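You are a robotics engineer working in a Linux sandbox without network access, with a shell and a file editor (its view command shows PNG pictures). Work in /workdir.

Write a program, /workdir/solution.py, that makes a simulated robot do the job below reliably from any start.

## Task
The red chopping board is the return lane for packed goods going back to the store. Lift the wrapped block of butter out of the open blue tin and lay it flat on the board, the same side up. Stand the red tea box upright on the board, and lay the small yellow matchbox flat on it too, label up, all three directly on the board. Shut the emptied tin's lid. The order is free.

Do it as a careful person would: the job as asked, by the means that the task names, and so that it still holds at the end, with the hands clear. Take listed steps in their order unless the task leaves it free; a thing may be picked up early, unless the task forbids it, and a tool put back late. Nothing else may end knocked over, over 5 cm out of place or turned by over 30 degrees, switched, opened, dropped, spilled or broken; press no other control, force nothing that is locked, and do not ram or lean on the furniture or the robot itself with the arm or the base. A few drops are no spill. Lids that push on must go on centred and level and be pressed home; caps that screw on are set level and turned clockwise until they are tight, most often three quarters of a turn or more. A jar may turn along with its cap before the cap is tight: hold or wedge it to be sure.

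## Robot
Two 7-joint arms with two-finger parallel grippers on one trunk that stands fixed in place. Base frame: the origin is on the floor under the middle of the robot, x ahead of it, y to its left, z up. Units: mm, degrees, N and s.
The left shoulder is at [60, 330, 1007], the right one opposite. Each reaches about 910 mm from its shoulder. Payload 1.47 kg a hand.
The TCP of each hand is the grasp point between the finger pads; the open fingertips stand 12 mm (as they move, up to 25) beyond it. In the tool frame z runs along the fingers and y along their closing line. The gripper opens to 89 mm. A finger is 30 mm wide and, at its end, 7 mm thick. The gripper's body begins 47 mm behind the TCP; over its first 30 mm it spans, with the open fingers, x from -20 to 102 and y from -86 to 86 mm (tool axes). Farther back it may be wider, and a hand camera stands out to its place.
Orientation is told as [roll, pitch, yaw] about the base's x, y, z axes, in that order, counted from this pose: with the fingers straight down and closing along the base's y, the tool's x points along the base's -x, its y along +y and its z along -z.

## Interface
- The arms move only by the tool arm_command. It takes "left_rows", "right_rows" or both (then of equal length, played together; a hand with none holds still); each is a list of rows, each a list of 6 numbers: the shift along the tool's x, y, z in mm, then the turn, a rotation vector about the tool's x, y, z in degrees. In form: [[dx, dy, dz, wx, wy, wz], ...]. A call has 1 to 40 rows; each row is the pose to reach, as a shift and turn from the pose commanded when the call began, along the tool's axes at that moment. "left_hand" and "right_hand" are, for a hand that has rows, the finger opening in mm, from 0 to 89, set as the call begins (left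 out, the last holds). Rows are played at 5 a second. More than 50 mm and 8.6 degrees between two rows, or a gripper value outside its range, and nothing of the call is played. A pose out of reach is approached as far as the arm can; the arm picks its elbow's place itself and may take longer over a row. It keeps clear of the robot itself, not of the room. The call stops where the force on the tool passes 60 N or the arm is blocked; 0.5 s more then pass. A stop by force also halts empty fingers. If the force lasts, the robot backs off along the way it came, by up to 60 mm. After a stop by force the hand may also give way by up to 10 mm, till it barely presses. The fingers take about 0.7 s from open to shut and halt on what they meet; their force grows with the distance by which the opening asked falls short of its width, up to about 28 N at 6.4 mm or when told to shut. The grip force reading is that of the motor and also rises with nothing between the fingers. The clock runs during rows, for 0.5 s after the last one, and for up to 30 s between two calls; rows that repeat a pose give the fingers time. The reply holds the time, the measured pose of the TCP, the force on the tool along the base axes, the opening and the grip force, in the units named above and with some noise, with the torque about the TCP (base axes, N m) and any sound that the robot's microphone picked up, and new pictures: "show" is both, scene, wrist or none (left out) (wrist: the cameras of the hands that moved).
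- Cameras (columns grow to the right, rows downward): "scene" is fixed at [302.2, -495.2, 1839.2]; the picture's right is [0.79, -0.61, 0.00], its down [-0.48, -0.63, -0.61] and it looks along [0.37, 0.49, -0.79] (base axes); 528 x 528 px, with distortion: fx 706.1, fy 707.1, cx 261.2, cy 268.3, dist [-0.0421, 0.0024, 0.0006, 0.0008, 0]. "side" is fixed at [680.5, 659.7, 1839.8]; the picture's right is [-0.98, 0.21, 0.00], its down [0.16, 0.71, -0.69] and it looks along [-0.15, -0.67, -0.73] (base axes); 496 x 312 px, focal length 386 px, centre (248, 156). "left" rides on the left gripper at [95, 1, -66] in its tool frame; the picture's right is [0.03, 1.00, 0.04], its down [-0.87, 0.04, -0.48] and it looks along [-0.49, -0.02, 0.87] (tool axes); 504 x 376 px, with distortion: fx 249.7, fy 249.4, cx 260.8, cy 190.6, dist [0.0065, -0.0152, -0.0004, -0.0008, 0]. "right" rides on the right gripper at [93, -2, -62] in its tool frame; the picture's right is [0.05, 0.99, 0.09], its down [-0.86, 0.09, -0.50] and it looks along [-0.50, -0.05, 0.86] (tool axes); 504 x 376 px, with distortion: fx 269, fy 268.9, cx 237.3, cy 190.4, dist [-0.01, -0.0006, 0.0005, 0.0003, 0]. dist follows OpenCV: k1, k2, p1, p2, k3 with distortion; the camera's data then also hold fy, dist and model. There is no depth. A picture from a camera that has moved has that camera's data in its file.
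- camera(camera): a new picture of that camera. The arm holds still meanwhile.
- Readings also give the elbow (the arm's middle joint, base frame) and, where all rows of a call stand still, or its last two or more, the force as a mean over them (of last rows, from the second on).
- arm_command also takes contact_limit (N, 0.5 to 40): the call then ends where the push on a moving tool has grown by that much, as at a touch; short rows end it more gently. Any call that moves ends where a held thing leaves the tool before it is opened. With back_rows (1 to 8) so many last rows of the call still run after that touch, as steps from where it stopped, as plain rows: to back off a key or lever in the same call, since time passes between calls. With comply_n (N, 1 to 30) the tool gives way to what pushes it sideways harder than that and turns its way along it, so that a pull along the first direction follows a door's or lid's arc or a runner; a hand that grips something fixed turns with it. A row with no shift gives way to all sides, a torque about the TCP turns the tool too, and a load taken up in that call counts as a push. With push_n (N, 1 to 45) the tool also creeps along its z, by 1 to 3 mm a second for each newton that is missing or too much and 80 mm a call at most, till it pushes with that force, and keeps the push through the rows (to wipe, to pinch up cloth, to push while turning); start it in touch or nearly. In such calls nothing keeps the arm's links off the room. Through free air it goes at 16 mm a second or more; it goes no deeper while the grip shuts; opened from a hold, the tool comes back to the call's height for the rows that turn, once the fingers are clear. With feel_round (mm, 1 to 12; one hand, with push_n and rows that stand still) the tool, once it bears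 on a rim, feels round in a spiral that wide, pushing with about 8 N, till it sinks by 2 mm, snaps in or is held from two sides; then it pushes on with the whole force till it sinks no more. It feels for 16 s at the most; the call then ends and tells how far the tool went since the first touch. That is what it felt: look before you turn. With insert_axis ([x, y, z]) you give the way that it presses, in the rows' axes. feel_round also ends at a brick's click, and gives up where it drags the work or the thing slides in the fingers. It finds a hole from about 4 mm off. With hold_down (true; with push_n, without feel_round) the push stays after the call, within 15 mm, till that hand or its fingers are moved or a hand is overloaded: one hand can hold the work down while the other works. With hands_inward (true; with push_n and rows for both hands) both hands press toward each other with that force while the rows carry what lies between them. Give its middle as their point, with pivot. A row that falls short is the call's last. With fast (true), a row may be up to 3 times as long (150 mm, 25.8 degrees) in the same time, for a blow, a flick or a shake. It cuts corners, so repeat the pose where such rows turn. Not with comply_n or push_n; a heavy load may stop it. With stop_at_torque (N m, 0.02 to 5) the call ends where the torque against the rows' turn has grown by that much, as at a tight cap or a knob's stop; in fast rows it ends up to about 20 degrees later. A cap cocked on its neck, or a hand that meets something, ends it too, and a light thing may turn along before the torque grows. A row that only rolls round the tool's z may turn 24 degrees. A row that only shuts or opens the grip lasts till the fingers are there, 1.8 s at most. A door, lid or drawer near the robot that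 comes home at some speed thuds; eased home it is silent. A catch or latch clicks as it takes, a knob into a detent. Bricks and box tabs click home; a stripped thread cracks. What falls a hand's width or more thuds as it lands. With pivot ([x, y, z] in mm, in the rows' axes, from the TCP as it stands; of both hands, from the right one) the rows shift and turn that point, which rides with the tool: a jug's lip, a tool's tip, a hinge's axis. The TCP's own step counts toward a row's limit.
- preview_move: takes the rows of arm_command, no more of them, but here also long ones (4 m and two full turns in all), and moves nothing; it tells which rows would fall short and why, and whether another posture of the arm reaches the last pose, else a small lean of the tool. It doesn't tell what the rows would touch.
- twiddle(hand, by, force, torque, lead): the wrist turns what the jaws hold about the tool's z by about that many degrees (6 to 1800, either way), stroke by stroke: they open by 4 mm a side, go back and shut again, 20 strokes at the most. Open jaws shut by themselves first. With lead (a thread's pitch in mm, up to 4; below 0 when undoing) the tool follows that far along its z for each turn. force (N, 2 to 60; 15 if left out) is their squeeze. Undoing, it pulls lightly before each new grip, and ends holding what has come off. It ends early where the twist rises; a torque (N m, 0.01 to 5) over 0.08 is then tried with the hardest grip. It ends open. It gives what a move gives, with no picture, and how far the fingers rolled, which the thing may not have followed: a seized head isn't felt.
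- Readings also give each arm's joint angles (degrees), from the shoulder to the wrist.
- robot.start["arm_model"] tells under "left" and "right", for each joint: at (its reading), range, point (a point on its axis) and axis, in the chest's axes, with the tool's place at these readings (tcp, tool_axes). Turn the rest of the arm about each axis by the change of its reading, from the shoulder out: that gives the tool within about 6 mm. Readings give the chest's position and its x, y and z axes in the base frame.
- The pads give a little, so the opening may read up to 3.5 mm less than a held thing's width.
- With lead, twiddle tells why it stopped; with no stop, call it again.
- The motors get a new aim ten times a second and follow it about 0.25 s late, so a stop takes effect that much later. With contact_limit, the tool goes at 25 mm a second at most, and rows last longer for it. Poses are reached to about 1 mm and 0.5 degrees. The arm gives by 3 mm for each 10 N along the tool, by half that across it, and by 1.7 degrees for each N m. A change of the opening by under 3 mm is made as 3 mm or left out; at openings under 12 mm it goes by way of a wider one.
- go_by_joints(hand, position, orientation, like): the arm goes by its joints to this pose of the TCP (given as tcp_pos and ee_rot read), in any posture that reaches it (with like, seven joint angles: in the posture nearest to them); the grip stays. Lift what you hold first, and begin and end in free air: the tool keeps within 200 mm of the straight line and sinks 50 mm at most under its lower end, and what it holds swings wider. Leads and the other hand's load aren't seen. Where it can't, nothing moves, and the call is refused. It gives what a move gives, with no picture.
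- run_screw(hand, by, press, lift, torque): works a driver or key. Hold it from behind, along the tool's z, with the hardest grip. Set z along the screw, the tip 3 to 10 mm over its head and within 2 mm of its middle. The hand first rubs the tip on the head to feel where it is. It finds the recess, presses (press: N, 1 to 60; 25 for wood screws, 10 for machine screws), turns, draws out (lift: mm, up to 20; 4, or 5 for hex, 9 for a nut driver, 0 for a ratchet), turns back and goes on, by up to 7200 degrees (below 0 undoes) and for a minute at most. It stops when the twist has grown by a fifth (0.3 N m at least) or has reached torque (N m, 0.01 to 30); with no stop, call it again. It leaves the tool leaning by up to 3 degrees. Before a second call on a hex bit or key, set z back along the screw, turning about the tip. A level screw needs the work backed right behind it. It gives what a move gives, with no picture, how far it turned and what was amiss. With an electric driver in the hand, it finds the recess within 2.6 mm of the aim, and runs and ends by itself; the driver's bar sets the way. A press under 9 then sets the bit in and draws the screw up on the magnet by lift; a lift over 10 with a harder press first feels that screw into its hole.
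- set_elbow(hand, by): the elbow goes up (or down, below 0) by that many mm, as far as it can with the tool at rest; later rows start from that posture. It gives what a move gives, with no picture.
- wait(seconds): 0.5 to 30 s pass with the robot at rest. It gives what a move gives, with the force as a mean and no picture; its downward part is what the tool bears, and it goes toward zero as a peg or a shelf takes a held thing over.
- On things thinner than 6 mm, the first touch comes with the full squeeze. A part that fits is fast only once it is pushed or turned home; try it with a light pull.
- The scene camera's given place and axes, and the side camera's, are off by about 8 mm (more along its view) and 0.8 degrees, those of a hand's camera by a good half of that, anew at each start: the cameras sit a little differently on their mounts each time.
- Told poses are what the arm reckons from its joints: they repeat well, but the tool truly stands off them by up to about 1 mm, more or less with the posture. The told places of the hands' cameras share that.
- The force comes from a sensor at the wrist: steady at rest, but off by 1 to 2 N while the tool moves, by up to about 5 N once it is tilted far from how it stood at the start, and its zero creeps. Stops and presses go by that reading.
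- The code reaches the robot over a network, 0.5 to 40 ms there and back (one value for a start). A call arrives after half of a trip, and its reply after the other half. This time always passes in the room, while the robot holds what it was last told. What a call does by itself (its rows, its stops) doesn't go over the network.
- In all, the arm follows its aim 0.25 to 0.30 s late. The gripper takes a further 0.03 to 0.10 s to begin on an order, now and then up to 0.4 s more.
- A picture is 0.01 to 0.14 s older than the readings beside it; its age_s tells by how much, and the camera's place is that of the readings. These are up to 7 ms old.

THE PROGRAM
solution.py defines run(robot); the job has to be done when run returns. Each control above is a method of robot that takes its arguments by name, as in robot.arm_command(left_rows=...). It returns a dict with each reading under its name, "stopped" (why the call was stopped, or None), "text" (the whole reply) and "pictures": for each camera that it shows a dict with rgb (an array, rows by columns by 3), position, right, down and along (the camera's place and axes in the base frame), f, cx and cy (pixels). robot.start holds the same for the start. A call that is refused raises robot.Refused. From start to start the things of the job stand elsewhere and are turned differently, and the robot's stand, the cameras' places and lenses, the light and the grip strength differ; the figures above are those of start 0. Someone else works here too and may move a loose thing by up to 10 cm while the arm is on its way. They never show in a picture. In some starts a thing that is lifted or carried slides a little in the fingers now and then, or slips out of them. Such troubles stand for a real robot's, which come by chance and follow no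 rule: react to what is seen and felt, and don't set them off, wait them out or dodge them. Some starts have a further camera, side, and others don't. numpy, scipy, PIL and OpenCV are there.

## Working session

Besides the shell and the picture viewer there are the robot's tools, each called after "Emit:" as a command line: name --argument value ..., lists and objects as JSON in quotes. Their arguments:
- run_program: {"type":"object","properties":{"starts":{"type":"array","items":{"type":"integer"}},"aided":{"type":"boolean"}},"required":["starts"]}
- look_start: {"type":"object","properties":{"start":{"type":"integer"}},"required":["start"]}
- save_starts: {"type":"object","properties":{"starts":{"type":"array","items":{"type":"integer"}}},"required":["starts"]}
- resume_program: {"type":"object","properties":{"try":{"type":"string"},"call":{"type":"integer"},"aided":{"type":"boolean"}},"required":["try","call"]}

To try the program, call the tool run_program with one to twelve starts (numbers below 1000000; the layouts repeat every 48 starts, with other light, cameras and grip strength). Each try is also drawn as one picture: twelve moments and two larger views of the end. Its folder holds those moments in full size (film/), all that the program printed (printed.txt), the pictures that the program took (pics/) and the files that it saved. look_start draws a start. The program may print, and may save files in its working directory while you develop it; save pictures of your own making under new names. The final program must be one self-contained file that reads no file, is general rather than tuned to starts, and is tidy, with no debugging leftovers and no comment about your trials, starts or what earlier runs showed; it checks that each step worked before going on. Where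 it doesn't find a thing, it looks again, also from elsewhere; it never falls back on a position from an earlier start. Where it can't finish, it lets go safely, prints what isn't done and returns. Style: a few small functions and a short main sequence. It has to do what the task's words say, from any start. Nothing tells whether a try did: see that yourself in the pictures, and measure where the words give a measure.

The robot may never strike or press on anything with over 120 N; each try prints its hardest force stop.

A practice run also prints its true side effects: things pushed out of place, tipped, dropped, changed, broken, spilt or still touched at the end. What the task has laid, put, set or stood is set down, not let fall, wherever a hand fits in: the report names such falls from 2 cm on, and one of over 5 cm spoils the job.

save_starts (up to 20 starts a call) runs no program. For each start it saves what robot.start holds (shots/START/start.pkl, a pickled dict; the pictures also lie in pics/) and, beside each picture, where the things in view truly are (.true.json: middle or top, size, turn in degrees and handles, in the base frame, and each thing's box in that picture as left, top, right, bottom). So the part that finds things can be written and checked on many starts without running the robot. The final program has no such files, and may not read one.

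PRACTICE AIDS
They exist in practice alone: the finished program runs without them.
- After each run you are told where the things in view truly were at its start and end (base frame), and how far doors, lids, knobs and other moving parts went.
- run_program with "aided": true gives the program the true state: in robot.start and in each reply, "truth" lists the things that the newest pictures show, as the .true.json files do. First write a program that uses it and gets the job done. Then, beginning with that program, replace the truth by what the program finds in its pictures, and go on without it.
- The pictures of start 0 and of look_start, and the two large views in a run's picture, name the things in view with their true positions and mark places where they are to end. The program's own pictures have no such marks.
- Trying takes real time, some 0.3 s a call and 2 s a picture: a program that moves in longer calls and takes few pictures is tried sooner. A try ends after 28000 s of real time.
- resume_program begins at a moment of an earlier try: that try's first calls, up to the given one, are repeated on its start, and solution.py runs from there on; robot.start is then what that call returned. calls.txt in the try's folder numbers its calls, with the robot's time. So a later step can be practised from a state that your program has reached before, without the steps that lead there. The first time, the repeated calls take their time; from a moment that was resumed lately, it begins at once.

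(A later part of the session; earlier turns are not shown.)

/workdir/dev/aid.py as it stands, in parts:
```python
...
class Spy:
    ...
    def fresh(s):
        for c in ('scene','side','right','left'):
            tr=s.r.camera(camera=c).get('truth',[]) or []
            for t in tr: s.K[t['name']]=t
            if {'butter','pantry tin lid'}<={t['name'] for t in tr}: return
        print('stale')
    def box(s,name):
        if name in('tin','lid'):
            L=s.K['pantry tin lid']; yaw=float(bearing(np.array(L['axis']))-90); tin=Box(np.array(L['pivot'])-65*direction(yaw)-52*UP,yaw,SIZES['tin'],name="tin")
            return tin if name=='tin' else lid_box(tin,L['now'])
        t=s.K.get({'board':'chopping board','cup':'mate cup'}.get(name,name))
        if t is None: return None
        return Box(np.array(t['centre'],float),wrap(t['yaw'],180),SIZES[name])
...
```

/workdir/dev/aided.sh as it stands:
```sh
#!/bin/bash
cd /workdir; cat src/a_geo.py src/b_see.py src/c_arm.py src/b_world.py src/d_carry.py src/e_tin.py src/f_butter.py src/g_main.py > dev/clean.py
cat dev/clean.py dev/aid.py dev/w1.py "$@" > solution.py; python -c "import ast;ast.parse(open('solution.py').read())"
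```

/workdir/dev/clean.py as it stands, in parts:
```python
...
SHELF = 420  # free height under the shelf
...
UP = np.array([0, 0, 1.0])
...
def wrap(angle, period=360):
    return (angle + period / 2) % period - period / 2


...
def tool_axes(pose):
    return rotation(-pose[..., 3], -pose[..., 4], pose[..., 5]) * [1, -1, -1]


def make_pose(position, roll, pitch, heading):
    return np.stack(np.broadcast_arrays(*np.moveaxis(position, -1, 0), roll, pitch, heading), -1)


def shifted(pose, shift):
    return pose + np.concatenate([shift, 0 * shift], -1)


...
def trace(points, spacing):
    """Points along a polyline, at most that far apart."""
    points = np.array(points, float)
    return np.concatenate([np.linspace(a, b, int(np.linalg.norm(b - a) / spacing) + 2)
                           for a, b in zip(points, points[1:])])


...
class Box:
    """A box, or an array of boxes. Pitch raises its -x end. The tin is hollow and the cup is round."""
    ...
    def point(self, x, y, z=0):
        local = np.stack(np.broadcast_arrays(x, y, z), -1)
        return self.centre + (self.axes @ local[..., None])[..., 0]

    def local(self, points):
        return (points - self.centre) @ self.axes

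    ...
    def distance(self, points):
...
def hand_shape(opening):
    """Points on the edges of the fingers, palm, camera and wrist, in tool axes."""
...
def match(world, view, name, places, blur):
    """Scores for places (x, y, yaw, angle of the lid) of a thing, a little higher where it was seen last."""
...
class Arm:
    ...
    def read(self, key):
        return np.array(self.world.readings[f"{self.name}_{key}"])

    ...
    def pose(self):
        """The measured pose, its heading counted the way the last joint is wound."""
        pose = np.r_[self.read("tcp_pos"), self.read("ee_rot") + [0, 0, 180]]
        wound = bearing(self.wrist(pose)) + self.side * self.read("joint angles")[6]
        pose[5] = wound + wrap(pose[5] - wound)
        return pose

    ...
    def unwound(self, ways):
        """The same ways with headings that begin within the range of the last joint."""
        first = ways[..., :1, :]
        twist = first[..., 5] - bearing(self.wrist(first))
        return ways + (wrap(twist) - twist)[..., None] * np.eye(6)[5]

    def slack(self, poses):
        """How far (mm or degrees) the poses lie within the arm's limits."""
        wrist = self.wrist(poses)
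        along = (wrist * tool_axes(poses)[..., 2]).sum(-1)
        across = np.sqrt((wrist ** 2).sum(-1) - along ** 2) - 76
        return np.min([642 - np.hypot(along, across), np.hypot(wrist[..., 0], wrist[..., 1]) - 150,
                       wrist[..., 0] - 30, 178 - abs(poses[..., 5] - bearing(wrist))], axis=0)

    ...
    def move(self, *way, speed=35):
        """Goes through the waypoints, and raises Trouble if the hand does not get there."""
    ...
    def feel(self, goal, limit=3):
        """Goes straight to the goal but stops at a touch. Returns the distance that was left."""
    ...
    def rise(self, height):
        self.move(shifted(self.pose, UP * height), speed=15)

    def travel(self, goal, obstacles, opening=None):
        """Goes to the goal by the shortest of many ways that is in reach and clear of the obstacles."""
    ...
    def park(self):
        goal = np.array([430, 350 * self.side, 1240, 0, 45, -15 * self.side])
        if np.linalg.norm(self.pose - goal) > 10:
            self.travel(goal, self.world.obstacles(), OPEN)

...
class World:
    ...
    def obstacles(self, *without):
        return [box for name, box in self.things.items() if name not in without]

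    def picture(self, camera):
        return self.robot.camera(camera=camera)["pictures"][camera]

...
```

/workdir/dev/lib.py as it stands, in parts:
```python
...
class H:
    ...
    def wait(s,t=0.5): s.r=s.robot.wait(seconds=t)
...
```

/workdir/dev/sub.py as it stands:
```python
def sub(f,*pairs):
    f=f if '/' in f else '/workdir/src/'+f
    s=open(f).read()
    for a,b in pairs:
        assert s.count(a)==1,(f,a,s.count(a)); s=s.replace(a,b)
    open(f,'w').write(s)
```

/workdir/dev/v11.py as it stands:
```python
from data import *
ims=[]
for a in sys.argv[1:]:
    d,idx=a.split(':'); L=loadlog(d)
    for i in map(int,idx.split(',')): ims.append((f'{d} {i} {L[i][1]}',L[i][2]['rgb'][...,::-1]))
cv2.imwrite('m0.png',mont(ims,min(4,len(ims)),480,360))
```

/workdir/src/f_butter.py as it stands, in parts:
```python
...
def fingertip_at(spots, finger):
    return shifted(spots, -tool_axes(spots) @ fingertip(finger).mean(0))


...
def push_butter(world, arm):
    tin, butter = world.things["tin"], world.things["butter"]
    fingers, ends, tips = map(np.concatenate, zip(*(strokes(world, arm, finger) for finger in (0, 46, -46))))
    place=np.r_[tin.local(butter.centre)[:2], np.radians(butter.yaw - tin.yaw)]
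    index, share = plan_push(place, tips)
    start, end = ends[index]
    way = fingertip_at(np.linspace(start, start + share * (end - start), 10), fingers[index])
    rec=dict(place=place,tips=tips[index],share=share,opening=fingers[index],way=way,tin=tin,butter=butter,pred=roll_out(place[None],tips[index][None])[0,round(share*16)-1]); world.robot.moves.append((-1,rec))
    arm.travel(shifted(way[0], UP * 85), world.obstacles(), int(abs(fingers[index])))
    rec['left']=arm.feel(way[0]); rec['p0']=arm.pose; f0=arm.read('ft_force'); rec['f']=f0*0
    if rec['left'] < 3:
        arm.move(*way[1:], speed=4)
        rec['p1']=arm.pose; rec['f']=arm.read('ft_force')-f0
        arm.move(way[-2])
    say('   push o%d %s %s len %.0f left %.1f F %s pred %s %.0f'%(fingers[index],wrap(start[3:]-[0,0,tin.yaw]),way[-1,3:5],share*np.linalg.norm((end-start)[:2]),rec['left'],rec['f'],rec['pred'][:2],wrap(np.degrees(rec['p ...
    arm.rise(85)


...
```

```bash
cd /workdir; cat > dev/pp.py <<'E'
# compact list of the pushes in a trace
import sys,re
for d in sys.argv[1:]:
    L=open(f'/workdir/runs/{d}/trace.txt').read().split('\n'); print(d); rel=''
    for i,l in enumerate(L):
        if ' rel ' in l: rel=l.split(' rel ')[1]
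        if l.startswith('   push'):
            nx=[x for x in L[i:i+5] if ' rel ' in x]; t=[x for x in L[i:i+5] if 'see tin' in x]
            print(re.sub(' +',' ',' '.join([rel,'|',l[8:],'|',nx[0].split(' rel ')[1] if nx else '-', 'tin '+t[0].split('moved ')[1].split()[0]+' '+t[0].split('/')[-1] if t else ''])).replace('[ ','['))
        elif re.match('grasp|pull|open|clear',l): print(l)
E
python dev/pp.py 032_start11 032_start31 | cut -c1-150
```

```text
032_start11
pull_tin right t=144 call 61
open_lid right t=161 call 70
[-17.3 -7.5] 83 | o-46 [16. 0. -90.] [8. 0.] len 26 left 2.6 F [-0.9 -0.8 3.4] pred [-3.6 -3.4] 77 | [-14.3 -6.8] 81 tin 15 100
pull_tin right t=214 call 91
[-14.8 -6.5] 81 | o46 [-8. 0. 90.] [-8. 0.] len 16 left 1.3 F [0.2 1.1 0.1] pred [-6.5 -9.1] 78 | [-10.3 -7.2] 78 tin 6 100
[-10.3 -7.2] 78 | o46 [16. 12. 150.] [16. 12.] len 17 left 25.2 F [0. 0. 0.] pred [-9.3 -12. ] 75 | [-10. -7.3] 78 tin 2 100
[-10. -7.3] 78 | o46 [-16. 0. 90.] [-8.5 0. ] len 21 left 0.8 F [-0.8 -0.1 0.8] pred [-0.9 -7.1] 78 | [-6.8 -7.9] 77 tin 13 100
[-6.8 -7.9] 77 | o0 [-32. 12. 60.] [-24. 24.] len 35 left 5.3 F [0. 0. 0.] pred [4.6 -7.4] 66 | [-6.8 -7.9] 77 tin 5 100
pull_tin right t=342 call 137
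[-7.3 -7.8] 77 | o0 [-32. 12. 60.] [-8. 24.] len 49 left 0.5 F [0.9 -1.3 -2. ] pred [11.3 -8.6] 59 | [10.9 -14.5] 63 tin 12 101
[10.9 -14.5] 63 | o0 [-32. 0. -120.] [-14. 6.8] len 34 left 7.8 F [-0. -0. -0.] pred [-7.1 -10.5] 55 | [10.9 -14. ] 63 tin 8 105
[10.9 -14. ] 63 | o0 [-32. 12. -105.] [-14. 12.] len 23 left 8.0 F [-0. -0. -0.] pred [-5. -8.2] 58 | [10.7 -14. ] 62 tin 5 105
[10.7 -14. ] 62 | o0 [-32. 0. -120.] [-24.5 22.5] len 31 left 7.8 F [-0. -0. -0.] pred [-5.4 -6.6] 57 | [10.8 -14. ] 62 tin 8 105
pull_tin right t=480 call 188
[10.4 -13.7] 63 | o0 [-32. 0. -120.] [-25. 21.] len 28 left 8.0 F [-0. -0. -0.] pred [-4.6 -8.7] 58 | [10.6 -13.6] 62 tin 8 105
[10.6 -13.6] 62 | o0 [-32. 0. -120.] [-16. 12.] len 36 left 7.8 F [-0. -0. 0.] pred [-7.5 -11.1] 54 | - tin 6 105
clear_hands t=547 call 211
[10.9 -13.7] 63 | o0 [-24. 24. -75.] [-9. 24.] len 28 left 15.0 F [-0. -0. -0.] pred [-7.8 -9.7] 56 | [10.4 -13.7] 62 tin 13 105
pull_tin right t=619 call 242
[10.1 -13.6] 63 | o0 [-32. 0. -120.] [-12.5 9.8] len 37 left 7.5 F [-0. -0. 0.] pred [-8.6 -11.2] 53 | [10.6 -13.5] 62 tin 9 105
[10.6 -13.5] 62 | o0 [-32. 0. -120.] [-24.5 22.5] len 31 left 7.8 F [-0. -0. 0.] pred [-5.2 -6.3] 57 | [10.9 -13.5] 62 tin 9 105
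[10.9 -13.5] 62 | o46 [-16. 0. 105.] [-8. 0.] len 20 left 2.0 F [0.1 -0.5 -0.6] pred [14.5 -2.5] 61 | [11.3 -12.9] 63 tin 3 105
[11.3 -12.9] 63 | o0 [-32. 24. -105.] [-17. 24.] len 28 left 9.3 F [-0. -0. -0.] pred [-8.2 -3.6] 56 | [11.3 -12.8] 63 tin 3 105
[11.3 -12.8] 63 | o0 [-32. 12. -90.] [-20. 3.] len 27 left 8.0 F [-0. -0. 0.] pred [-2.1 -7.4] 59 | [11. -12.6] 62 tin 11 105
pull_tin right t=786 call 300
[10.6 -12.1] 63 | o0 [-32. 0. -105.] [-8. 9.] len 36 left 7.5 F [-0. -0. 0.] pred [-7.5 -10.3] 55 | [10.6 -12.3] 62 tin 13 105
[10.6 -12.3] 62 | o0 [-24. 24. -75.] [-12. 6.] len 34 left 14.9 F [-0. -0. 0.] pred [-12.8 -0.9] 57 | [10.4 -12.2] 63 tin 15 105
pull_tin right t=858 call 328
[10.2 -12.2] 63 | o0 [-24. 24. -75.] [-9. 24.] len 28 left 15.0 F [-0. -0. 0.] pred [-5. -11.1] 55 | [9.9 -12.1] 62 tin 13 105
[9.9 -12.1] 62 | o0 [-32. 0. -90.] [-16. 12.] len 36 left 7.4 F [0. -0. 0.] pred [-13. -9.1] 57 | [9. -11.3] 62 tin 13 105
pull_tin right t=932 call 357
[8.3 -11. ] 63 | o-46 [-24. 12. -180.] [-10. 12.] len 24 left 0.3 F [1.3 -0.1 0.5] pred [11.2 2. ] 56 | [9.8 -5.2] 60 tin 9 105
[9.8 -5.2] 60 | o0 [24. 12. 60.] [9. 0.8] len 32 left 5.6 F [0. -0. 0.] pred [-8.8 -3.2] 54 | - tin 5 105
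clear_hands t=995 call 379
[10.4 -4.6] 59 | o0 [-32. 12. -105.] [-10. 12.] len 35 left 7.9 F [-0. -0. 0.] pred [-7.7 -2.1] 50 | [9.9 -4.7] 59 tin 7 105
[9.9 -4.7] 59 | o0 [-32. 24. -105.] [-16. 24.] len 28 left 9.0 F [-0. -0. -0.] pred [-2.7 -3.1] 52 | [10.4 -4.5] 59 tin 6 105
pull_tin right t=1098 call 420
[9.8 -4.3] 60 | o0 [-24. 24. -75.] [-2. 15.8] len 36 left 0.7 F [-0.3 0.8 0.5] pred [-8.8 4. ] 51 | [-3.1 2.5] 52 tin 10 105
grasp_butter right t=1148 call 440
clear_hands t=1261 call 492
clear_hands t=1299 call 511
032_start31
pull_tin right t=144 call 63
open_lid right t=161 call 72
[-18.5 4.3] 89 | o46 [-24. 0. 90.] [-16. 0.] len 11 left 9.4 F [0. 0. 0.] pred [-13. 4.3] 86 | [-18.3 4.4] 88 tin 3 100
[-18.3 4.4] 88 | o-46 [24. 12. -90.] [9. 0.8] len 65 left 4.8 F [0. -0. 0.] pred [-2.8 -3.1] -87 | [-18.6 3.6] 88 tin 3 100
[-18.6 3.6] 88 | o-46 [24. 0. -90.] [14. 0.] len 31 left 4.7 F [0. 0. -0.] pred [-8.7 -1.8] 89 | [-18.3 3.9] 87 tin 2 100
[-18.3 3.9] 87 | o-46 [16. 0. -90.] [8. 0.] len 42 left 1.4 F [3.6 -0.6 -17.6] pred [-0.7 -4.9] -87 | [-3.2 -6.7] 90 tin 13 100
[-3.2 -6.7] 90 | o0 [-24. 0. 60.] [-18.5 8.2] len 25 left 4.9 F [-0. 0. 0.] pred [5.6 -7.3] 82 | [-3.5 -6.1] 90 tin 1 100
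[-3.5 -6.1] 90 | o0 [-24. 0. 75.] [0. 0.] len 42 left 4.4 F [-0. 0. 0.] pred [17.6 -13.2] 73 | [-3.5 -5.8] 90 tin 1 100
[-3.5 -5.8] 90 | o0 [32. 24. -90.] [2. 1.5] len 54 left 29.1 F [0. 0. 0.] pred [19.2 3.1] 78 | [-1.7 -6.2] -89 tin 20 105
[-1.7 -6.2] -89 | o0 [-24. 0. 105.] [-17. 0.] len 25 left 0.3 F [0.2 0.3 -0.1] pred [7.6 -7.4] -81 | [12.9 -2.6] -78 tin 0 105
[12.9 -2.6] -78 | o0 [32. 24. 90.] [4. 13.5] len 51 left 8.5 F [-0. 0. 0.] pred [-12.6 -7.3] -58 | [10.5 -4.1] -75 tin 14 105
pull_tin right t=441 call 157
[10.5 -4. ] -75 | o0 [32. 12. 105.] [12.5 21.8] len 35 left 7.6 F [-0. 0. 0.] pred [-9.3 -2.2] -61 | [8. -4.9] -74 tin 8 105
[8. -4.9] -74 | o0 [32. 24. 105.] [4. 24.] len 37 left 8.0 F [-0. 0. 0.] pred [-13.2 -6.3] -60 | [4.7 -6.2] -73 tin 9 105
[4.7 -6.2] -73 | o46 [-8. 0. -180.] [-13. 0.] len 29 left 0.8 F [0.3 0.7 3.9] pred [13.4 -7.1] -65 | [4.7 -6.1] -72 tin 26 105
pull_tin right t=557 call 199
clear_hands t=564 call 202
[5.1 -6.2] -72 | o0 [-24. 24. -165.] [-27.5 13.5] len 24 left 0.4 F [-0.1 -0.1 -0.2] pred [16.3 -7.4] -65 | [17.1 -3.7] -68 tin 2 105
[17.1 -3.7] -68 | o0 [32. 0. 120.] [4. 21.] len 58 left 7.0 F [-0. 0. 0.] pred [-7.5 -10. ] -46 | [16.6 -3.6] -67 tin 8 105
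[16.6 -3.6] -67 | o0 [32. 12. 90.] [19. 2.2] len 28 left 12.3 F [-0. 0. 0.] pred [1.6 -3.6] -59 | [15.2 -4.3] -67 tin 13 105
pull_tin right t=721 call 255
[15.2 -3.9] -67 | o0 [32. 12. 90.] [9.5 12. ] len 43 left 6.4 F [-0. 0. 0.] pred [-2.6 -6.1] -53 | [13.9 -4.5] -67 tin 13 105
[13.9 -4.5] -67 | o0 [32. 24. 105.] [0. 24.] len 43 left 14.3 F [-0. 0. 0.] pred [-8.5 -6. ] -51 | [13.4 -5. ] -66 tin 9 105
pull_tin right t=796 call 281
[13.3 -5.3] -66 | o0 [32. 24. 90.] [-5.5 24. ] len 54 left 8.3 F [0. 0. 0.] pred [-8.8 -7.1] -50 | [12.3 -6.2] -66 tin 14 105
[12.3 -6.2] -66 | o0 [24. 24. 90.] [9. 24.] len 37 left 6.1 F [-0. 0. 0.] pred [-8.6 -17.4] -48 | [11.3 -6.7] -65 tin 5 105
[11.3 -6.7] -65 | o0 [32. 24. 90.] [-0.5 24. ] len 50 left 8.1 F [-0. 0. 0.] pred [-7. -7.8] -53 | [7.9 -8.4] -64 tin 12 105
pull_tin right t=897 call 316
[7.8 -8.3] -64 | o0 [16. 24. 60.] [0. 24.] len 28 left 0.5 F [0.4 -0.1 -0.8] pred [-7.7 -9.6] -53 | [-8.5 -15.7] -52 tin 5 105
[-8.5 -15.7] -52 | o-46 [-16. 0. 135.] [-4. 0.] len 31 left 22.2 F [0. 0. 0.] pred [0.7 5.6] -47 | [-8.7 -15.7] -51 tin 1 105
[-8.7 -15.7] -51 | o0 [-24. 24. -165.] [-27.5 13.5] len 25 left 0.8 F [0.1 0.1 0. ] pred [6.1 -7.7] -44 | [7.1 -1.6] -44 tin 1 105
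grasp_butter right t=1018 call 357
clear_hands t=1064 call 383
clear_hands t=1130 call 413
clear_hands t=1253 call 470
clear_hands t=1297 call 489
```

```bash
cd /workdir; wc -l dev/e?.py dev/g?.py; head -c 900 dev/e3.py; echo; echo ...; for i in 003_start0 004_start0 005_start0 018_start0 019_start0 020_start0 021_start0 023_start0; do echo == $i; head -c 500 runs/$i/printed.txt; done; sed -n 74,84p runs/032_start31/calls.txt | cut -c1-250; ls runs/032_start31
```

```text
   16 dev/e1.py
   25 dev/e2.py
   29 dev/e3.py
   29 dev/e4.py
   30 dev/e5.py
   32 dev/e6.py
   12 dev/e7.py
   53 dev/e8.py
    7 dev/e9.py
   14 dev/g1.py
   23 dev/g2.py
   17 dev/g3.py
   80 dev/g4.py
  367 total
def rel(h):
    c,n,a,yaw=tin(h); b=h.T('butter'); d=np.array(b['centre'])-c
    print('      butter in tin %.0f %.0f z %.0f yaw %.0f tilt %s'%(d@n,d@a,b['centre'][2],(b['yaw']-yaw+90)%180-90,b['tilt']),'tin',c,'%.1f'%yaw,'lid',h.T('pantry tin lid')['now'])
def run(robot):
    h=H(robot,'right'); c,n,a,yaw=tin(h)
    like=[10,20,0,80,0,120,0]
    h.go(c-n*150+Z*150,frame(yaw,30),like=like); h.st(); print(h.r['right_joint angles'])
    h.move(c-n*65+Z*65,frame(yaw,30)); h.st(); h.pic('look'); rel(h)
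    # profile by touch: closing axis along the width, push the tin either way
    R=frame(yaw,0,180)
    h.move(c-n*30+Z*45,frame(yaw,0,90),w=0); h.move(c-n*30+Z*45,frame(yaw,0,170),turn=12);h.move(c-n*20+Z*45,R); print(h.r['right_joint angles']); h.st()
    for w,zs in ((0,(-10,-20,-30)),(30,(-25,-33))):
      for z in zs:
        out=[]
        for sg in (1,-1):
            c,n,a,yaw=tin(h);
...
== 003_start0
time_s: 0.9
left_tcp_pos: [350.8, 130.5, 1219.6]
left_ee_rot: [-0.1, 0.1, -0.1]
left_ft_force: [0.3, 0.3, 0.3]
left_wrist_torque: [-0.04, 0.03, 0.01]
left_grip_width: 88.8
left_gripper_force: 0.1
left_joint angles: [42.1, -16.8, -5.7, 91.6, -1.6, 105.2, -143.8]
left_elbow: [37.9, 356.8, 1302.9]
right_tcp_pos: [329.6, -210.9, 1252.8]
right_ee_rot: [0.0, -0.2, 0.0]
right_ft_force: [0.0, 0.2, 0.0]
right_wrist_torque: [-0.03, -0.01, 0.0]
right_grip_width: 88.8
right_gripper_force: 0.0
right_joint an== 004_start0
time_s: 0.9
left_tcp_pos: [350.4, 130.8, 1219.4]
left_ee_rot: [-0.1, 0.1, 0.0]
left_ft_force: [-0.2, 0.1, 0.4]
left_wrist_torque: [-0.01, -0.03, 0.01]
left_grip_width: 88.8
left_gripper_force: 0.1
left_joint angles: [42.4, -16.9, -5.9, 91.8, -1.6, 105.1, -143.7]
left_elbow: [36.9, 357.8, 1302.9]
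right_tcp_pos: [329.6, -210.9, 1252.8]
right_ee_rot: [0.0, -0.2, 0.0]
right_ft_force: [-0.1, -0.1, 0.3]
right_wrist_torque: [0.01, -0.01, -0.01]
right_grip_width: 88.8
right_gripper_force: 0.0
right_join== 005_start0
 t 3.0 p [ 637.9 -183.8 1112.3] [-0.1, 0.0, -6.3] F [-0.2, 0.1, 0.4] T [-0.01, -0.02, 0.0] w 88.8 0.0 stop None
 t 4.1 p [ 677.1 -188.8 1051.7] [0.0, 0.2, -6.3] F [-0.3, -0.1, 0.1] T [0.03, -0.04, -0.01] w 0.0 22.7 stop None
 t 5.0 p [ 697.7 -191.5 1012.3] [0.1, 0.1, -6.3] F [-0.3, 0.2, 0.6] T [-0.03, -0.03, -0.01] w 0.0 23.0 stop None
pre t 7.8 p [ 701.4 -151.  1011.6] [-0.2, -0.3, -6.4] F [-0.25, -0.08, 0.15] T [0.02, -0.02, 0.0] w 0.0 22.9 stop None
left t 11.4 p [ 704.1 -132.3 1012.4] [-0.2,== 018_start0
touch error 0.8
Traceback (most recent call last):
  File "solution.py", line 860, in run
    try: _run(spy)
         ~~~~^^^^^
  File "solution.py", line 781, in run
    attempt(world, bring_to_board, name)
    ~~~~~~~^^^^^^^^^^^^^^^^^^^^^^^^^^^^^
  File "solution.py", line 754, in== 019_start0
touch error 0.9
pick_up tea box t=41 call 21
bring_to_board: the tea box did not come down on a flat place
pick_up matchbox t=72 call 41
put_down left matchbox t=82 call 49
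   butter [ -0.3 -10.3] 62 tin [ 697.4 -190.8] -6 lid 89
pull_tin right t=105 call 60
   butter [-0.4 -9.3] 62 tin [ 628.4 -183.8] -6 lid 89
open_lid right t=122 call 70
   butter [-0.4 -9.3] 62 tin [ 628.4 -183.8] -6 lid 100
push_butter right t=153 call 82
   butter [9.1 4.9] 58 tin [ 628.4 -183.8] -6 lid 100
push_butter rig== 020_start0
left [ 742.   233.2 1048.1    0.3   14.8   -8.1] [-0.2 -0.3 -0.6]
stopped in row 2 (left hand): the force on the tool changed by as much as was asked; the commanded pose now lies on the row's line, as far along as the tool got [ 742.1  233.  1047.5    0.3   14.9   -8.1] [-0.1 -0.5  0.3] 49.3
stopped in row 2 (left hand): the force on the tool changed by as much as was asked; the commanded pose now lies on the row's line, as far along as the tool got [ 742.1  233.  1047.4    0.3   14.9   -8.1] [-== 021_start0
start [ 517.  -132.6 1046.8] [518.0, -134.0, 997.0] 0 [-0.1 -0.4 -0.5] 68.8 6.9
wait [ 517.  -132.5 1046.8] [518.0, -134.0, 997.0] 0 [-0.1 -0.3 -0.6] 68.8 7.3
wait [ 517.  -132.5 1046.8] [518.0, -134.0, 997.0] 0 [ 0.  -0.5 -0.4] 68.8 7.3
wait [ 517.  -132.5 1046.8] [518.0, -134.0, 997.0] 0 [-0.2 -0.4 -0.5] 68.8 7.1
rise [ 517.9 -132.4 1076.7] [519.0, -134.0, 1027.0] 0 [-0.5 -0.1 -0.7] 68.8 6.8
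move [ 517.2  -73.1 1076.6] [518.0, -75.0, 1027.0] 0 [-0.6  0.  -0.4] 68.8 7.0
move [ 517.5  -12.4 1077== 023_start0
[ 503.9  -80.3 1097.2    0.2   30.   -74.1] [-0.4 -0.7  0.6] [  4.9   7.1  34.6  98.4  16.7  52.1 -43.3]
stopped in row 15 (l 35.9 [-0.7 -0.1  1. ] [ 0.1 -0.1  0.1]
stopped in row 3 (le 35.3 [-0.6 -0.4  1.3] [ 0.1 -0.1  0.1]
stopped in row 2 (le 34.6 [-0.3 -0.3  1.9] [ 0.1 -0.1  0. ]
stopped in row 2 (le 34.7 [-0.5 -0.3  1.9] [ 0.2 -0.1  0.1]
stopped in row 2 (le 34.0 [-0.7 -0.9  2.5] [ 0.2 -0.1  0.1]
74 167.3 s arm_command
75 169.2 s arm_command
76 169.2 s camera
77 181.4 s arm_command
78 183.3 s arm_command
79 187.2 s arm_command
80 188.1 s arm_command
81 189.8 s arm_command
82 195.1 s arm_command
83 197.1 s arm_command
84 197.1 s camera
calls.txt
film
film.png
log.pkl
moves.pkl
pics
printed.txt
solution.py
trace.txt
```

```bash
cd /workdir; python - <<'E'
import sys; sys.path.insert(0,'dev')
from sub import sub
sub('f_butter.py',('tin=tin,butter=butter,','tin=vars(tin),butter=vars(butter),'))
E
cat > dev/xw.py <<'E'
def truth_world(spy):
    spy.start.setdefault('pictures',{}); w=World(spy); spy.fresh()
    for c in ('scene','side','left','right'):
        with suppress(spy.Refused): spy.start['pictures'][c]=w.picture(c)
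    for n in ('board','tin','lid','butter','tea box','matchbox','cup'):
        if spy.box(n) is not None: w.things[n]=spy.box(n)
    tin=w.things['tin']; b=w.things['board']; b.yaw=tin.yaw+wrap(b.yaw-tin.yaw,180); w.counter=b.centre[2]-6; w.things['counter'].centre[2]=w.counter-500
    w.things['shelf']=Box(tin.point(375,0,SHELF+250),tin.yaw,(600,2000,600)); w.tin_home=replace(tin,centre=tin.point(75,0))
    for a in w.arms: a.opening=int(round(float(a.read('grip_width'))))
    return w
def wrench(w,arm,n=4):
    F=[]
    for _ in range(n):
        w.readings=w.robot.wait(seconds=0.5); F.append(np.r_[arm.read('mean force'),arm.read('wrist_torque')*1000])
    return np.mean(F,0)
E
cat > dev/x2.py <<'E'
def _run(spy):
    w=truth_world(spy); arm=w.arms[1]
    def probe(tag,pose,o):
        tin=w.things['tin']; pose=arm.unwound(pose[None])[0]
        arm.travel(shifted(pose,UP*90),w.obstacles(),o); W0=wrench(w,arm)
        left=arm.feel(pose,3); st=w.readings['stopped']; p=arm.pose; W=wrench(w,arm)-W0; A=tool_axes(p); F,T=W[:3]@A,W[3:]@A
        pts=p[:3]+hand_shape(o)@A.T; d=tin.distance(pts); i=d.argmin()
        print(tag,'left %.1f'%left,bool(st),'miss',p-pose,'F',F,'r',np.cross(F,T)/(F@F),'model %.1f'%d[i],hand_shape(o)[i],'tcp-rim %.1f'%(p[2]-tin.top),'slack %.0f'%arm.slack(p))
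        arm.rise(90-left); spy.fresh(); t=spy.box('tin'); print('     tin moved',tin.local(t.centre)[:2]); w.things['tin']=t; w.things['lid']=spy.box('lid')
    for y in (0,8,14,18):
        tin=w.things['tin']; probe('straddle %d'%y,make_pose(tin.point(30,-73.5+y,-3),0,0,tin.yaw+180),46)
    for x,r in ((-54,24),(-54,16),(-54,8)):
        tin=w.things['tin']; probe('front %d'%r,fingertip_at(make_pose(tin.point(x,-30,-18),r,0,tin.yaw-90),-46),46)
E
dev/aided.sh dev/xw.py dev/x2.py
```

```text
(no output)
```

Emit:
resume_program --try "032_start31" --call 76 --aided true

```text
start 31: the program ran to its end; ended at 308 s after 112 calls; force stops 0; side effects: butter was dragged, not carried; picture: runs/033_start31/film.png
truly, at the start (base frame, mm): butter middle [374.0, -629.0, 921.0], turned -147.0 degrees; chopping board middle [665.0, -450.0, 905.0], turned 122.0 degrees; tea box middle [360.0, -454.0, 959.0], turned -72.0 degrees; matchbox middle [546.0, -174.0, 907.0], turned 10.0 degrees; pantry tin lid middle [412.0, -694.0, 1066.0], turned to 79.7 degrees (shut 0.0, open 105.0); matchbox tray middle [546.0, -174.0, 905.0], slid to 0.0 (shut 0.0, open 38.0); highball middle [439.0, -760.0, 1432.0], turned -144.0 degrees
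truly, at the end (base frame, mm): butter middle [379.0, -601.0, 921.0], turned -127.0 degrees; chopping board middle [665.0, -450.0, 905.0], turned 122.0 degrees; tea box middle [757.0, -367.0, 971.0], turned -58.0 degrees; matchbox middle [634.0, -427.0, 919.0], turned -12.0 degrees; pantry tin lid middle [442.0, -686.0, 1064.0], turned to 105.0 degrees (shut 0.0, open 105.0); pantry tin middle [381.0, -629.0, 949.0], turned -133.0 degrees; thermos flask middle [470.0, -888.0, 1037.0], turned 173.0 degrees; straw tin middle [581.0, -890.0, 999.0], turned -179.0 degrees; glass bowl middle [698.0, -703.0, 950.0], turned -155.0 degrees; lid middle [191.0, -1008.0, 1043.0], turned -177.0 degrees; storage jar middle [191.0, -1008.0, 973.0], turned -177.0 degrees; highball middle [439.0, -760.0, 1432.0], turned -144.0 degrees
truly, parts that move: pantry tin lid turns from 0 (shut) to 105 (open) degrees: 79.7 at the start, 79.7 to 105 on the way, 105 at the end; matchbox tray slides from 0 (shut) to 38 (open) mm: 0 at the start, 0 to 0 on the way, 0 at the end; gas cooker oven knob turns from 0 (shut) to 210 (open) degrees: 0 at the start, 0 to 0 on the way, 0 at the end
straddle 0 left 7.1 True miss [ 0.3 -0.4  7.1  0.2 -0.1  0.1] F [ 0.2  0.2 -0. ] r [   5.7   -7.4 -110.7] model 1.1 [ 20.  -0. -47.] tcp-rim -45.9 slack -0
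     tin moved [ 9.9 -2.3]
straddle 8 left 77.1 True miss [ 0.2  0.2 77.1  0.2 -0.1  0.1] F [ 0.4  0.2 -0.4] r [ -3.6 -34.5 -15.8] model 13.1 [-15.5 -23.   23.2] tcp-rim 24.1 slack -1
stale
     tin moved [ 46.  -23.9]
straddle 14 left 76.8 True miss [ 0.5  0.3 76.8  0.   0.  -0.3] F [ 0.2 -0.2 -0.3] r [-25.6  74.1 -52.3] model 6.8 [ 15.5 -23.   18.7] tcp-rim 23.8 slack 6
stale
     tin moved [0. 0.]
straddle 18 left 76.8 True miss [-0.1 -0.9 76.8  0.   0.   0.2] F [-0.2  0.3 -1.1] r [12.7 37.5  8.3] model 3.9 [-15.5 -23.   23.2] tcp-rim 23.8 slack 6
stale
     tin moved [0. 0.]
front 24 left 69.3 True miss [ 0.2 -0.7 69.3 -0.1 -0.4 -0.2] F [-0.2  0.3 -2.5] r [ -3.  -20.1  -2.3] model 5.5 [ 15.5 -23.   23.2] tcp-rim 33.3 slack 76
     tin moved [-10.7  33.4]
front 16 left 2.5 True miss [-0.3 -0.3  2.4 -0.4  0.  -0. ] F [ 0.1  0.3 -2.8] r [-1.8  8.3  0.8] model 4.8 [ 15.5 -23.   23.2] tcp-rim -36.0 slack 92
     tin moved [0. 0.]
front 8 left 2.3 True miss [ 0.5 -1.3  1.8 -0.1  0.2  0.1] F [-0.3  0.  -0.6] r [ 50.5 -43.2 -26.7] model 5.5 [-20.  -11.1 -47. ] tcp-rim -39.5 slack 92
     tin moved [0. 0.]
t=308 calls 95
```

```bash
cd /workdir; grep -n "grasp_butter" runs/032_start31/trace.txt; awk '/grip butter/{f=1} f' runs/032_start31/trace.txt | grep -v "see tea\|see board\|see match\|cup" | cut -c1-120; awk '/grip butter/{f=1} f' runs/032_start35/trace.txt | grep -v "see tea\|see board\|see match\|cup" | cut -c1-120
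```

```text
158:grasp_butter right t=1018 call 357
   grip butter 51 52.0 4.3
grasp_butter right t=1018 call 357
   see butter #58 s1.18 moved 2 err [1.4 0.1 0.5] 0.2
put_down right butter t=1034 call 365
   see butter #59 s1.24 moved 1 err [0.9 0.  0.5] 0.4
   see butter #60 s0.82 moved 1 err [ 0.1 -0.   0.5] -0.2
   grip butter 50 52.0 4.7
pick_up butter t=1054 call 378
clear_hands t=1064 call 383
   see tin #65 s1.14 moved 7 err [ 4.9 -4.6  0.5] -0.0 lid 96/105
   see tin #68 s1.16 moved 1 err [ 5.1 -5.2  0.5] -0.1 lid 89/105
   see butter #68 s1.01 moved 47 err [ 1.3 -0.3 -7.5] -2.8
   see butter #69 s1.08 moved 5 err [ 0.3  1.5 -7.5] 0.0
   see butter #70 s0.81 moved 3 err [ 0.   1.  -7.5] 2.1
   grip butter 52 54.4 6.2
clear_hands t=1130 call 413
   see tin #75 s1.17 moved 1 err [ 4.9 -4.   0.5] -0.1 lid 93/105
   see tin #78 s1.17 moved 0 err [ 4.9 -3.8  0.5] 0.1 lid 97/105
   see butter #78 s1.23 moved 3 err [ 1.  -0.1 -7.5] -0.7
   see butter #79 s1.08 moved 4 err [ 0.4  2.4 -7.5] 0.4
   see butter #80 s0.83 moved 3 err [-0.4  1.2 -7.5] -1.0
   grip butter 52 54.4 5.9
pick_up butter t=1185 call 437
   see butter #81 s1.19 moved 1 err [0.6 0.3 0.5] 0.0
put_down right butter t=1198 call 446
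   see tin #82 s1.16 moved 6 err [1.7 0.3 0.5] -0.4 lid 105/105
   heard click
   see tin #83 s0.89 moved 20 err [ 0.2 -0.4  0.5] 0.2 lid 0/-0
shut_lid t=1234 call 461
   see tin #84 s1.01 moved 0 err [ 0.2 -0.2  0.5] 0.2 lid 0/-0
   see tin #85 s0.93 moved 12 err [0.8 0.1 0.5] -0.0 lid 0/-0
push_tin_back t=1249 call 469
clear_hands t=1253 call 470
   see tin #90 s1.00 moved 6 err [ 4.3 -3.8  0.5] 0.2 lid 5/-0
   see tin #93 s1.02 moved 1 err [ 4.6 -3.9  0.5] -0.0 lid 5/-0
   see butter #93 s1.22 moved 4 err [1.2 3.6 0.5] -0.2
   see tin #94 s0.98 moved 6 err [0.6 0.3 0.5] 0.1 lid 0/-0
shut_lid t=1292 call 486
   see tin #95 s0.99 moved 0 err [0.6 0.5 0.5] 0.0 lid 0/-0
push_tin_back t=1293 call 488
clear_hands t=1297 call 489
   see tin #100 s1.00 moved 6 err [ 4.2 -3.8  0.5] -0.3 lid 5/-0
   see tin #103 s1.01 moved 1 err [ 4.5 -4.3  0.5] -0.1 lid 5/-0
   see butter #103 s1.23 moved 1 err [2.  3.8 0.5] -0.1
   grip butter 52 50.7 5.0
grasp_butter right t=1230 call 461
clear_hands t=1248 call 469
   see tin #77 s1.10 moved 7 err [ 7.9  0.7 -2.6] 0.2 lid 98/105
   see tin #80 s1.12 moved 0 err [ 8.   0.5 -2.6] 0.2 lid 98/105 BAD
   see butter #80 s0.78 moved 9 err [ 7.1  0.4 -2.6] -4.1 rel [-7.4  3.2] 38
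   see tin #81 s1.13 moved 7 err [ 1.5 -0.  -2.6] -0.3 lid 105/105
   see butter #81 s1.20 moved 8 err [ 1.3  0.5 -2.6] -1.4 rel [-6.8  3.8] 41
   grip butter 51 51.4 2.4
grasp_butter right t=1304 call 493
clear_hands t=1318 call 499
   see tin #86 s1.13 moved 4 err [ 5.6  2.2 -2.6] -0.2 lid 99/102
   see tin #89 s1.14 moved 2 err [ 6.4  2.7 -2.6] -0.7 lid 99/102
   see butter #89 s0.93 moved 8 err [ 1.6  1.4 -2.6] -2.8 rel [-6.7  6.9] 44
   see tin #90 s1.12 moved 6 err [ 1.   1.  -2.6] -0.6 lid 102/102
   see butter #90 s1.23 moved 4 err [ 1.1 -0.3 -2.6] -0.9 rel [-1.8  7.4] 45
   see tin #91 s0.93 moved 45 err [ 1.   1.3 -2.6] -0.5 lid 105/103
   see tin #92 s1.14 moved 1 err [ 1.3  0.9 -2.6] -0.5 lid 104/103
   see butter #92 s1.01 moved 44 err [ 0.3  1.2 -2.6] -0.2 rel [-4.2  7.5] 46
   see tin #93 s0.70 moved 44 err [ 8.2 -0.3 -2.6] -0.5 lid 92/103 BAD
   see tin #94 s1.11 moved 8 err [ 1.3  0.5 -2.6] -0.2 lid 104/103
   see butter #94 s1.01 moved 40 err [ 1.2  0.2 -2.6] 0.2 rel [-4.3  7.3] 47
clear_hands t=1395 call 537
   see tin #99 s0.92 moved 41 err [ 6.5  1.  -2.6] 0.0 lid 98/103
   see tin #102 s1.14 moved 0 err [ 6.8  0.8 -2.6] -0.0 lid 98/103
   see butter #102 s0.71 moved 43 err [ 7.6  3.4 -2.6] -2.3 BAD rel [-3.4 10.3] 43
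   see tin #103 s1.11 moved 7 err [ 0.6 -0.2 -2.6] -0.2 lid 104/103
   see butter #103 s1.19 moved 9 err [ 1.  -0.3 -2.6] -0.1 rel [-3.8  7.6] 45
   see tin #104 s0.92 moved 40 err [ 0.7  0.2 -2.6] -0.0 lid 104/103
   see tin #105 s1.14 moved 0 err [ 0.7  0.1 -2.6] -0.2 lid 104/103
   see butter #105 s1.02 moved 40 err [ 0.5  0.2 -2.6] 0.4 rel [-4.4  7.7] 46
   see tin #106 s0.92 moved 40 err [ 1.1  0.7 -2.6] -0.2 lid 103/103
   see tin #107 s1.14 moved 1 err [ 1.4  0.8 -2.6] -0.4 lid 103/103
   see butter #107 s1.01 moved 40 err [ 1.2  0.4 -2.6] 0.6 rel [-4.4  7.2] 46
clear_hands t=1471 call 575
   see tin #112 s0.90 moved 38 err [-0.6  3.6 -2.6] -1.4 lid 105/103
   see tin #115 s1.11 moved 5 err [-3.3  5.9 -2.6] -0.3 lid 103/103
   see butter #115 s0.70 moved 40 err [ 8.1  4.6 -2.6] -1.2 BAD rel [7.3 6.5] 44
   see tin #116 s1.12 moved 8 err [ 1.3 -0.  -2.6] -0.2 lid 104/103
   see butter #116 s1.20 moved 9 err [ 1.3  0.3 -2.6] -0.2 rel [-4.2  7.9] 45
   see tin #117 s0.91 moved 40 err [ 1.1  1.1 -2.6] -0.5 lid 105/103
   see tin #118 s1.14 moved 0 err [ 1.1  0.8 -2.6] -0.5 lid 104/103
   see butter #118 s1.02 moved 41 err [ 0.7  0.6 -2.6] 0.4 rel [-4.6  7.3] 46
   see tin #119 s0.90 moved 40 err [ 1.4  1.  -2.6] -0.7 lid 105/103
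   see tin #120 s1.13 moved 1 err [ 1.1  0.3 -2.6] -0.4 lid 105/103
   see butter #120 s1.01 moved 40 err [ 0.9  0.5 -2.6] 0.2 rel [-4.4  7.7] 46
```

```bash
cd /workdir; cat > dev/x2.py <<'E'
def _run(spy):
    w=truth_world(spy); arm=w.arms[1]
    def probe(tag,pose,o):
        tin=w.things['tin']; pose=arm.unwound(pose[None])[0]
        arm.travel(shifted(pose,UP*95),w.obstacles(),o); arm.move(shifted(pose,UP*30)); W0=wrench(w,arm,2)
        left=arm.feel(pose,3); st=w.readings['stopped']; p=arm.pose; W=wrench(w,arm,3)-W0; A=tool_axes(p); F,T=W[:3]@A,W[3:]@A
        print(tag,'F',F,'r',np.cross(F,T)/(F@F),'tcp-rim %.1f'%(p[2]-tin.top),end='')
        arm.rise(95-left); w.picture('right'); t=spy.box('tin'); print(' tin moved',tin.local(t.centre)[:2]); w.things['tin']=t; w.things['lid']=spy.box('lid')
    for o in(46,30):
      for y,x in ((-35,0),(0,0),(-35,5),(-35,10),(-35,14),(-35,18)):
        if x<o/2-2: tin=w.things['tin']; probe('o%d front at %d off %d'%(o,y,x),make_pose(tin.point(-63.5+x,y,-3),0,0,tin.yaw+90),o)
    tin=w.things['tin']; probe('side',make_pose(tin.point(-40,-73.5,-3),0,5,tin.yaw),46)
E
dev/aided.sh dev/xw.py dev/x2.py; cd dev; python v11.py 032_start31:20,75,82,84
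```

```text
(no output)
```

Emit:
resume_program --try "032_start31" --call 450 --aided true

```text
start 31: the program crashed; ended at 1210 s after 8 calls; force stops 0; side effects: biscuit tin was pushed out of place; butter was let fall 3 cm into its place; picture: runs/034_start31/film.png
truly, at the start (base frame, mm): butter middle [374.0, -629.0, 921.0], turned -147.0 degrees; chopping board middle [665.0, -450.0, 905.0], turned 122.0 degrees; tea box middle [360.0, -454.0, 959.0], turned -72.0 degrees; matchbox middle [546.0, -174.0, 907.0], turned 10.0 degrees; pantry tin lid middle [412.0, -694.0, 1066.0], turned to 79.7 degrees (shut 0.0, open 105.0); matchbox tray middle [546.0, -174.0, 905.0], slid to 0.0 (shut 0.0, open 38.0); highball middle [439.0, -760.0, 1432.0], turned -144.0 degrees
truly, at the end (base frame, mm): 
truly, parts that move: pantry tin lid turns from 0 (shut) to 105 (open) degrees: 79.7 at the start, 79.7 to 105 on the way, 105 at the end; matchbox tray slides from 0 (shut) to 38 (open) mm: 0 at the start, 0 to 0 on the way, 0 at the end
stale
t=1210 calls 4
Traceback (most recent call last):
  File "solution.py", line 1175, in run
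    try: _run(spy)
         ~~~~^^^^^
  File "solution.py", line 1193, in _run
    w=truth_world(spy); arm=w.arms[1]
  File "solution.py", line 1182, in truth_world
    if spy.box(n) is not None: w.things[n]=spy.box(n)
       ~~~~~~~^^^
  File "solution.py", line 1128, in box
    L=s.K['pantry tin lid']; yaw=float(bearing(np.array(L['axis']))-90); tin=Box(np.array(L['pivot'])-65*direction(yaw)-52*UP,yaw,SIZES['tin'],name="tin")
      ~~~^^^^^^^^^^^^^^^^^^
KeyError: 'pantry tin lid'
```

View /workdir/dev/m0.png

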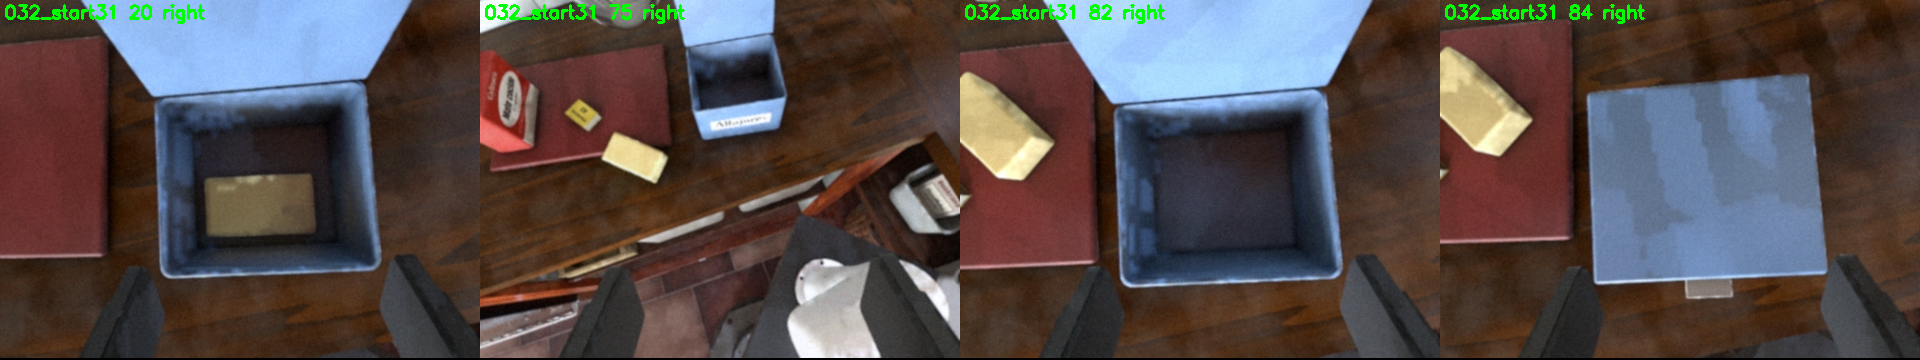

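```bash
cd /workdir; sed -n 358,372p runs/032_start31/calls.txt; python - <<'E'
import sys; sys.path.insert(0,'dev')
from sub import sub
sub('dev/x2.py',('''    w=truth_world(spy); arm=w.arms[1]
''','''    w=World(spy); w.arms[1].rise(100); w.arms[1].park(); w=truth_world(spy); arm=w.arms[1]
'''))
E
dev/aided.sh dev/xw.py dev/x2.py
```

```text
358 1019.9 s arm_command
359 1025.2 s arm_command
360 1027.5 s arm_command
361 1028.4 s arm_command
362 1030.6 s arm_command
363 1032.1 s arm_command
364 1033.8 s arm_command
365 1033.8 s camera
366 1036.2 s arm_command
367 1036.2 s camera
368 1037.3 s arm_command
369 1039.1 s arm_command
370 1043.0 s arm_command
371 1043.0 s camera
372 1045.2 s arm_command
```

Emit:
resume_program --try "032_start31" --call 450 --aided true

```text
start 31: the program crashed; ended at 1212 s after 1 calls; force stops 0; side effects: biscuit tin was pushed out of place; butter was let fall 3 cm into its place; picture: runs/035_start31/film.png
truly, at the start (base frame, mm): butter middle [374.0, -629.0, 921.0], turned -147.0 degrees; chopping board middle [665.0, -450.0, 905.0], turned 122.0 degrees; tea box middle [360.0, -454.0, 959.0], turned -72.0 degrees; matchbox middle [546.0, -174.0, 907.0], turned 10.0 degrees; pantry tin lid middle [412.0, -694.0, 1066.0], turned to 79.7 degrees (shut 0.0, open 105.0); matchbox tray middle [546.0, -174.0, 905.0], slid to 0.0 (shut 0.0, open 38.0); highball middle [439.0, -760.0, 1432.0], turned -144.0 degrees
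truly, at the end (base frame, mm): 
truly, parts that move: pantry tin lid turns from 0 (shut) to 105 (open) degrees: 79.7 at the start, 79.7 to 79.7 on the way, 79.7 at the end; matchbox tray slides from 0 (shut) to 38 (open) mm: 0 at the start, 0 to 0 on the way, 0 at the end
t=1212 calls 1
Traceback (most recent call last):
  File "solution.py", line 1175, in run
    try: _run(spy)
         ~~~~^^^^^
  File "solution.py", line 1193, in _run
    w=World(spy); w.arms[1].rise(100); w.arms[1].park(); w=truth_world(spy); arm=w.arms[1]
                  ~~~~~~~~~~~~~~^^^^^
  File "solution.py", line 480, in rise
    self.move(shifted(self.pose, UP * height), speed=15)
    ~~~~~~~~~^^^^^^^^^^^^^^^^^^^^^^^^^^^^^^^^^^^^^^^^^^^
  File "solution.py", line 461, in move
    raise Trouble(stopped or f"the {self.name} hand did not reach its pose")
<run_path>.Trouble: stopped in row 7 (right hand): the arm was blocked (hand on something outside); the commanded pose is now the measured one
```

Emit:
resume_program --try "032_start31" --call 365 --aided true

```text
start 31: the program crashed; ended at 1042 s after 11 calls; force stops 0; side effects: biscuit tin was pushed out of place; picture: runs/036_start31/film.png
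truly, at the start (base frame, mm): butter middle [374.0, -629.0, 921.0], turned -147.0 degrees; chopping board middle [665.0, -450.0, 905.0], turned 122.0 degrees; tea box middle [360.0, -454.0, 959.0], turned -72.0 degrees; matchbox middle [546.0, -174.0, 907.0], turned 10.0 degrees; pantry tin lid middle [412.0, -694.0, 1066.0], turned to 79.7 degrees (shut 0.0, open 105.0); matchbox tray middle [546.0, -174.0, 905.0], slid to 0.0 (shut 0.0, open 38.0); highball middle [439.0, -760.0, 1432.0], turned -144.0 degrees
truly, at the end (base frame, mm): 
truly, parts that move: pantry tin lid turns from 0 (shut) to 105 (open) degrees: 79.7 at the start, 79.7 to 105 on the way, 105 at the end; matchbox tray slides from 0 (shut) to 38 (open) mm: 0 at the start, 0 to 0 on the way, 0 at the end
stale
t=1042 calls 7
Traceback (most recent call last):
  File "solution.py", line 1175, in run
    try: _run(spy)
         ~~~~^^^^^
  File "solution.py", line 1202, in _run
    if x<o/2-2: tin=w.things['tin']; probe('o%d front at %d off %d'%(o,y,x),make_pose(tin.point(-63.5+x,y,-3),0,0,tin.yaw+90),o)
                                     ~~~~~^^^^^^^^^^^^^^^^^^^^^^^^^^^^^^^^^^^^^^^^^^^^^^^^^^^^^^^^^^^^^^^^^^^^^^^^^^^^^^^^^^^^^^
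  File "solution.py", line 1196, in probe
    arm.travel(shifted(pose,UP*95),w.obstacles(),o); arm.move(shifted(pose,UP*30)); W0=wrench(w,arm,2)
    ~~~~~~~~~~^^^^^^^^^^^^^^^^^^^^^^^^^^^^^^^^^^^^^
  File "solution.py", line 501, in travel
    self.move(*way[1:], speed=35 if self.load is None else 20)
    ~~~~~~~~~^^^^^^^^^^^^^^^^^^^^^^^^^^^^^^^^^^^^^^^^^^^^^^^^^
  File "solution.py", line 461, in move
    raise Trouble(stopped or f"the {self.name} hand did not reach its pose")
<run_path>.Trouble: the right hand did not reach its pose
```

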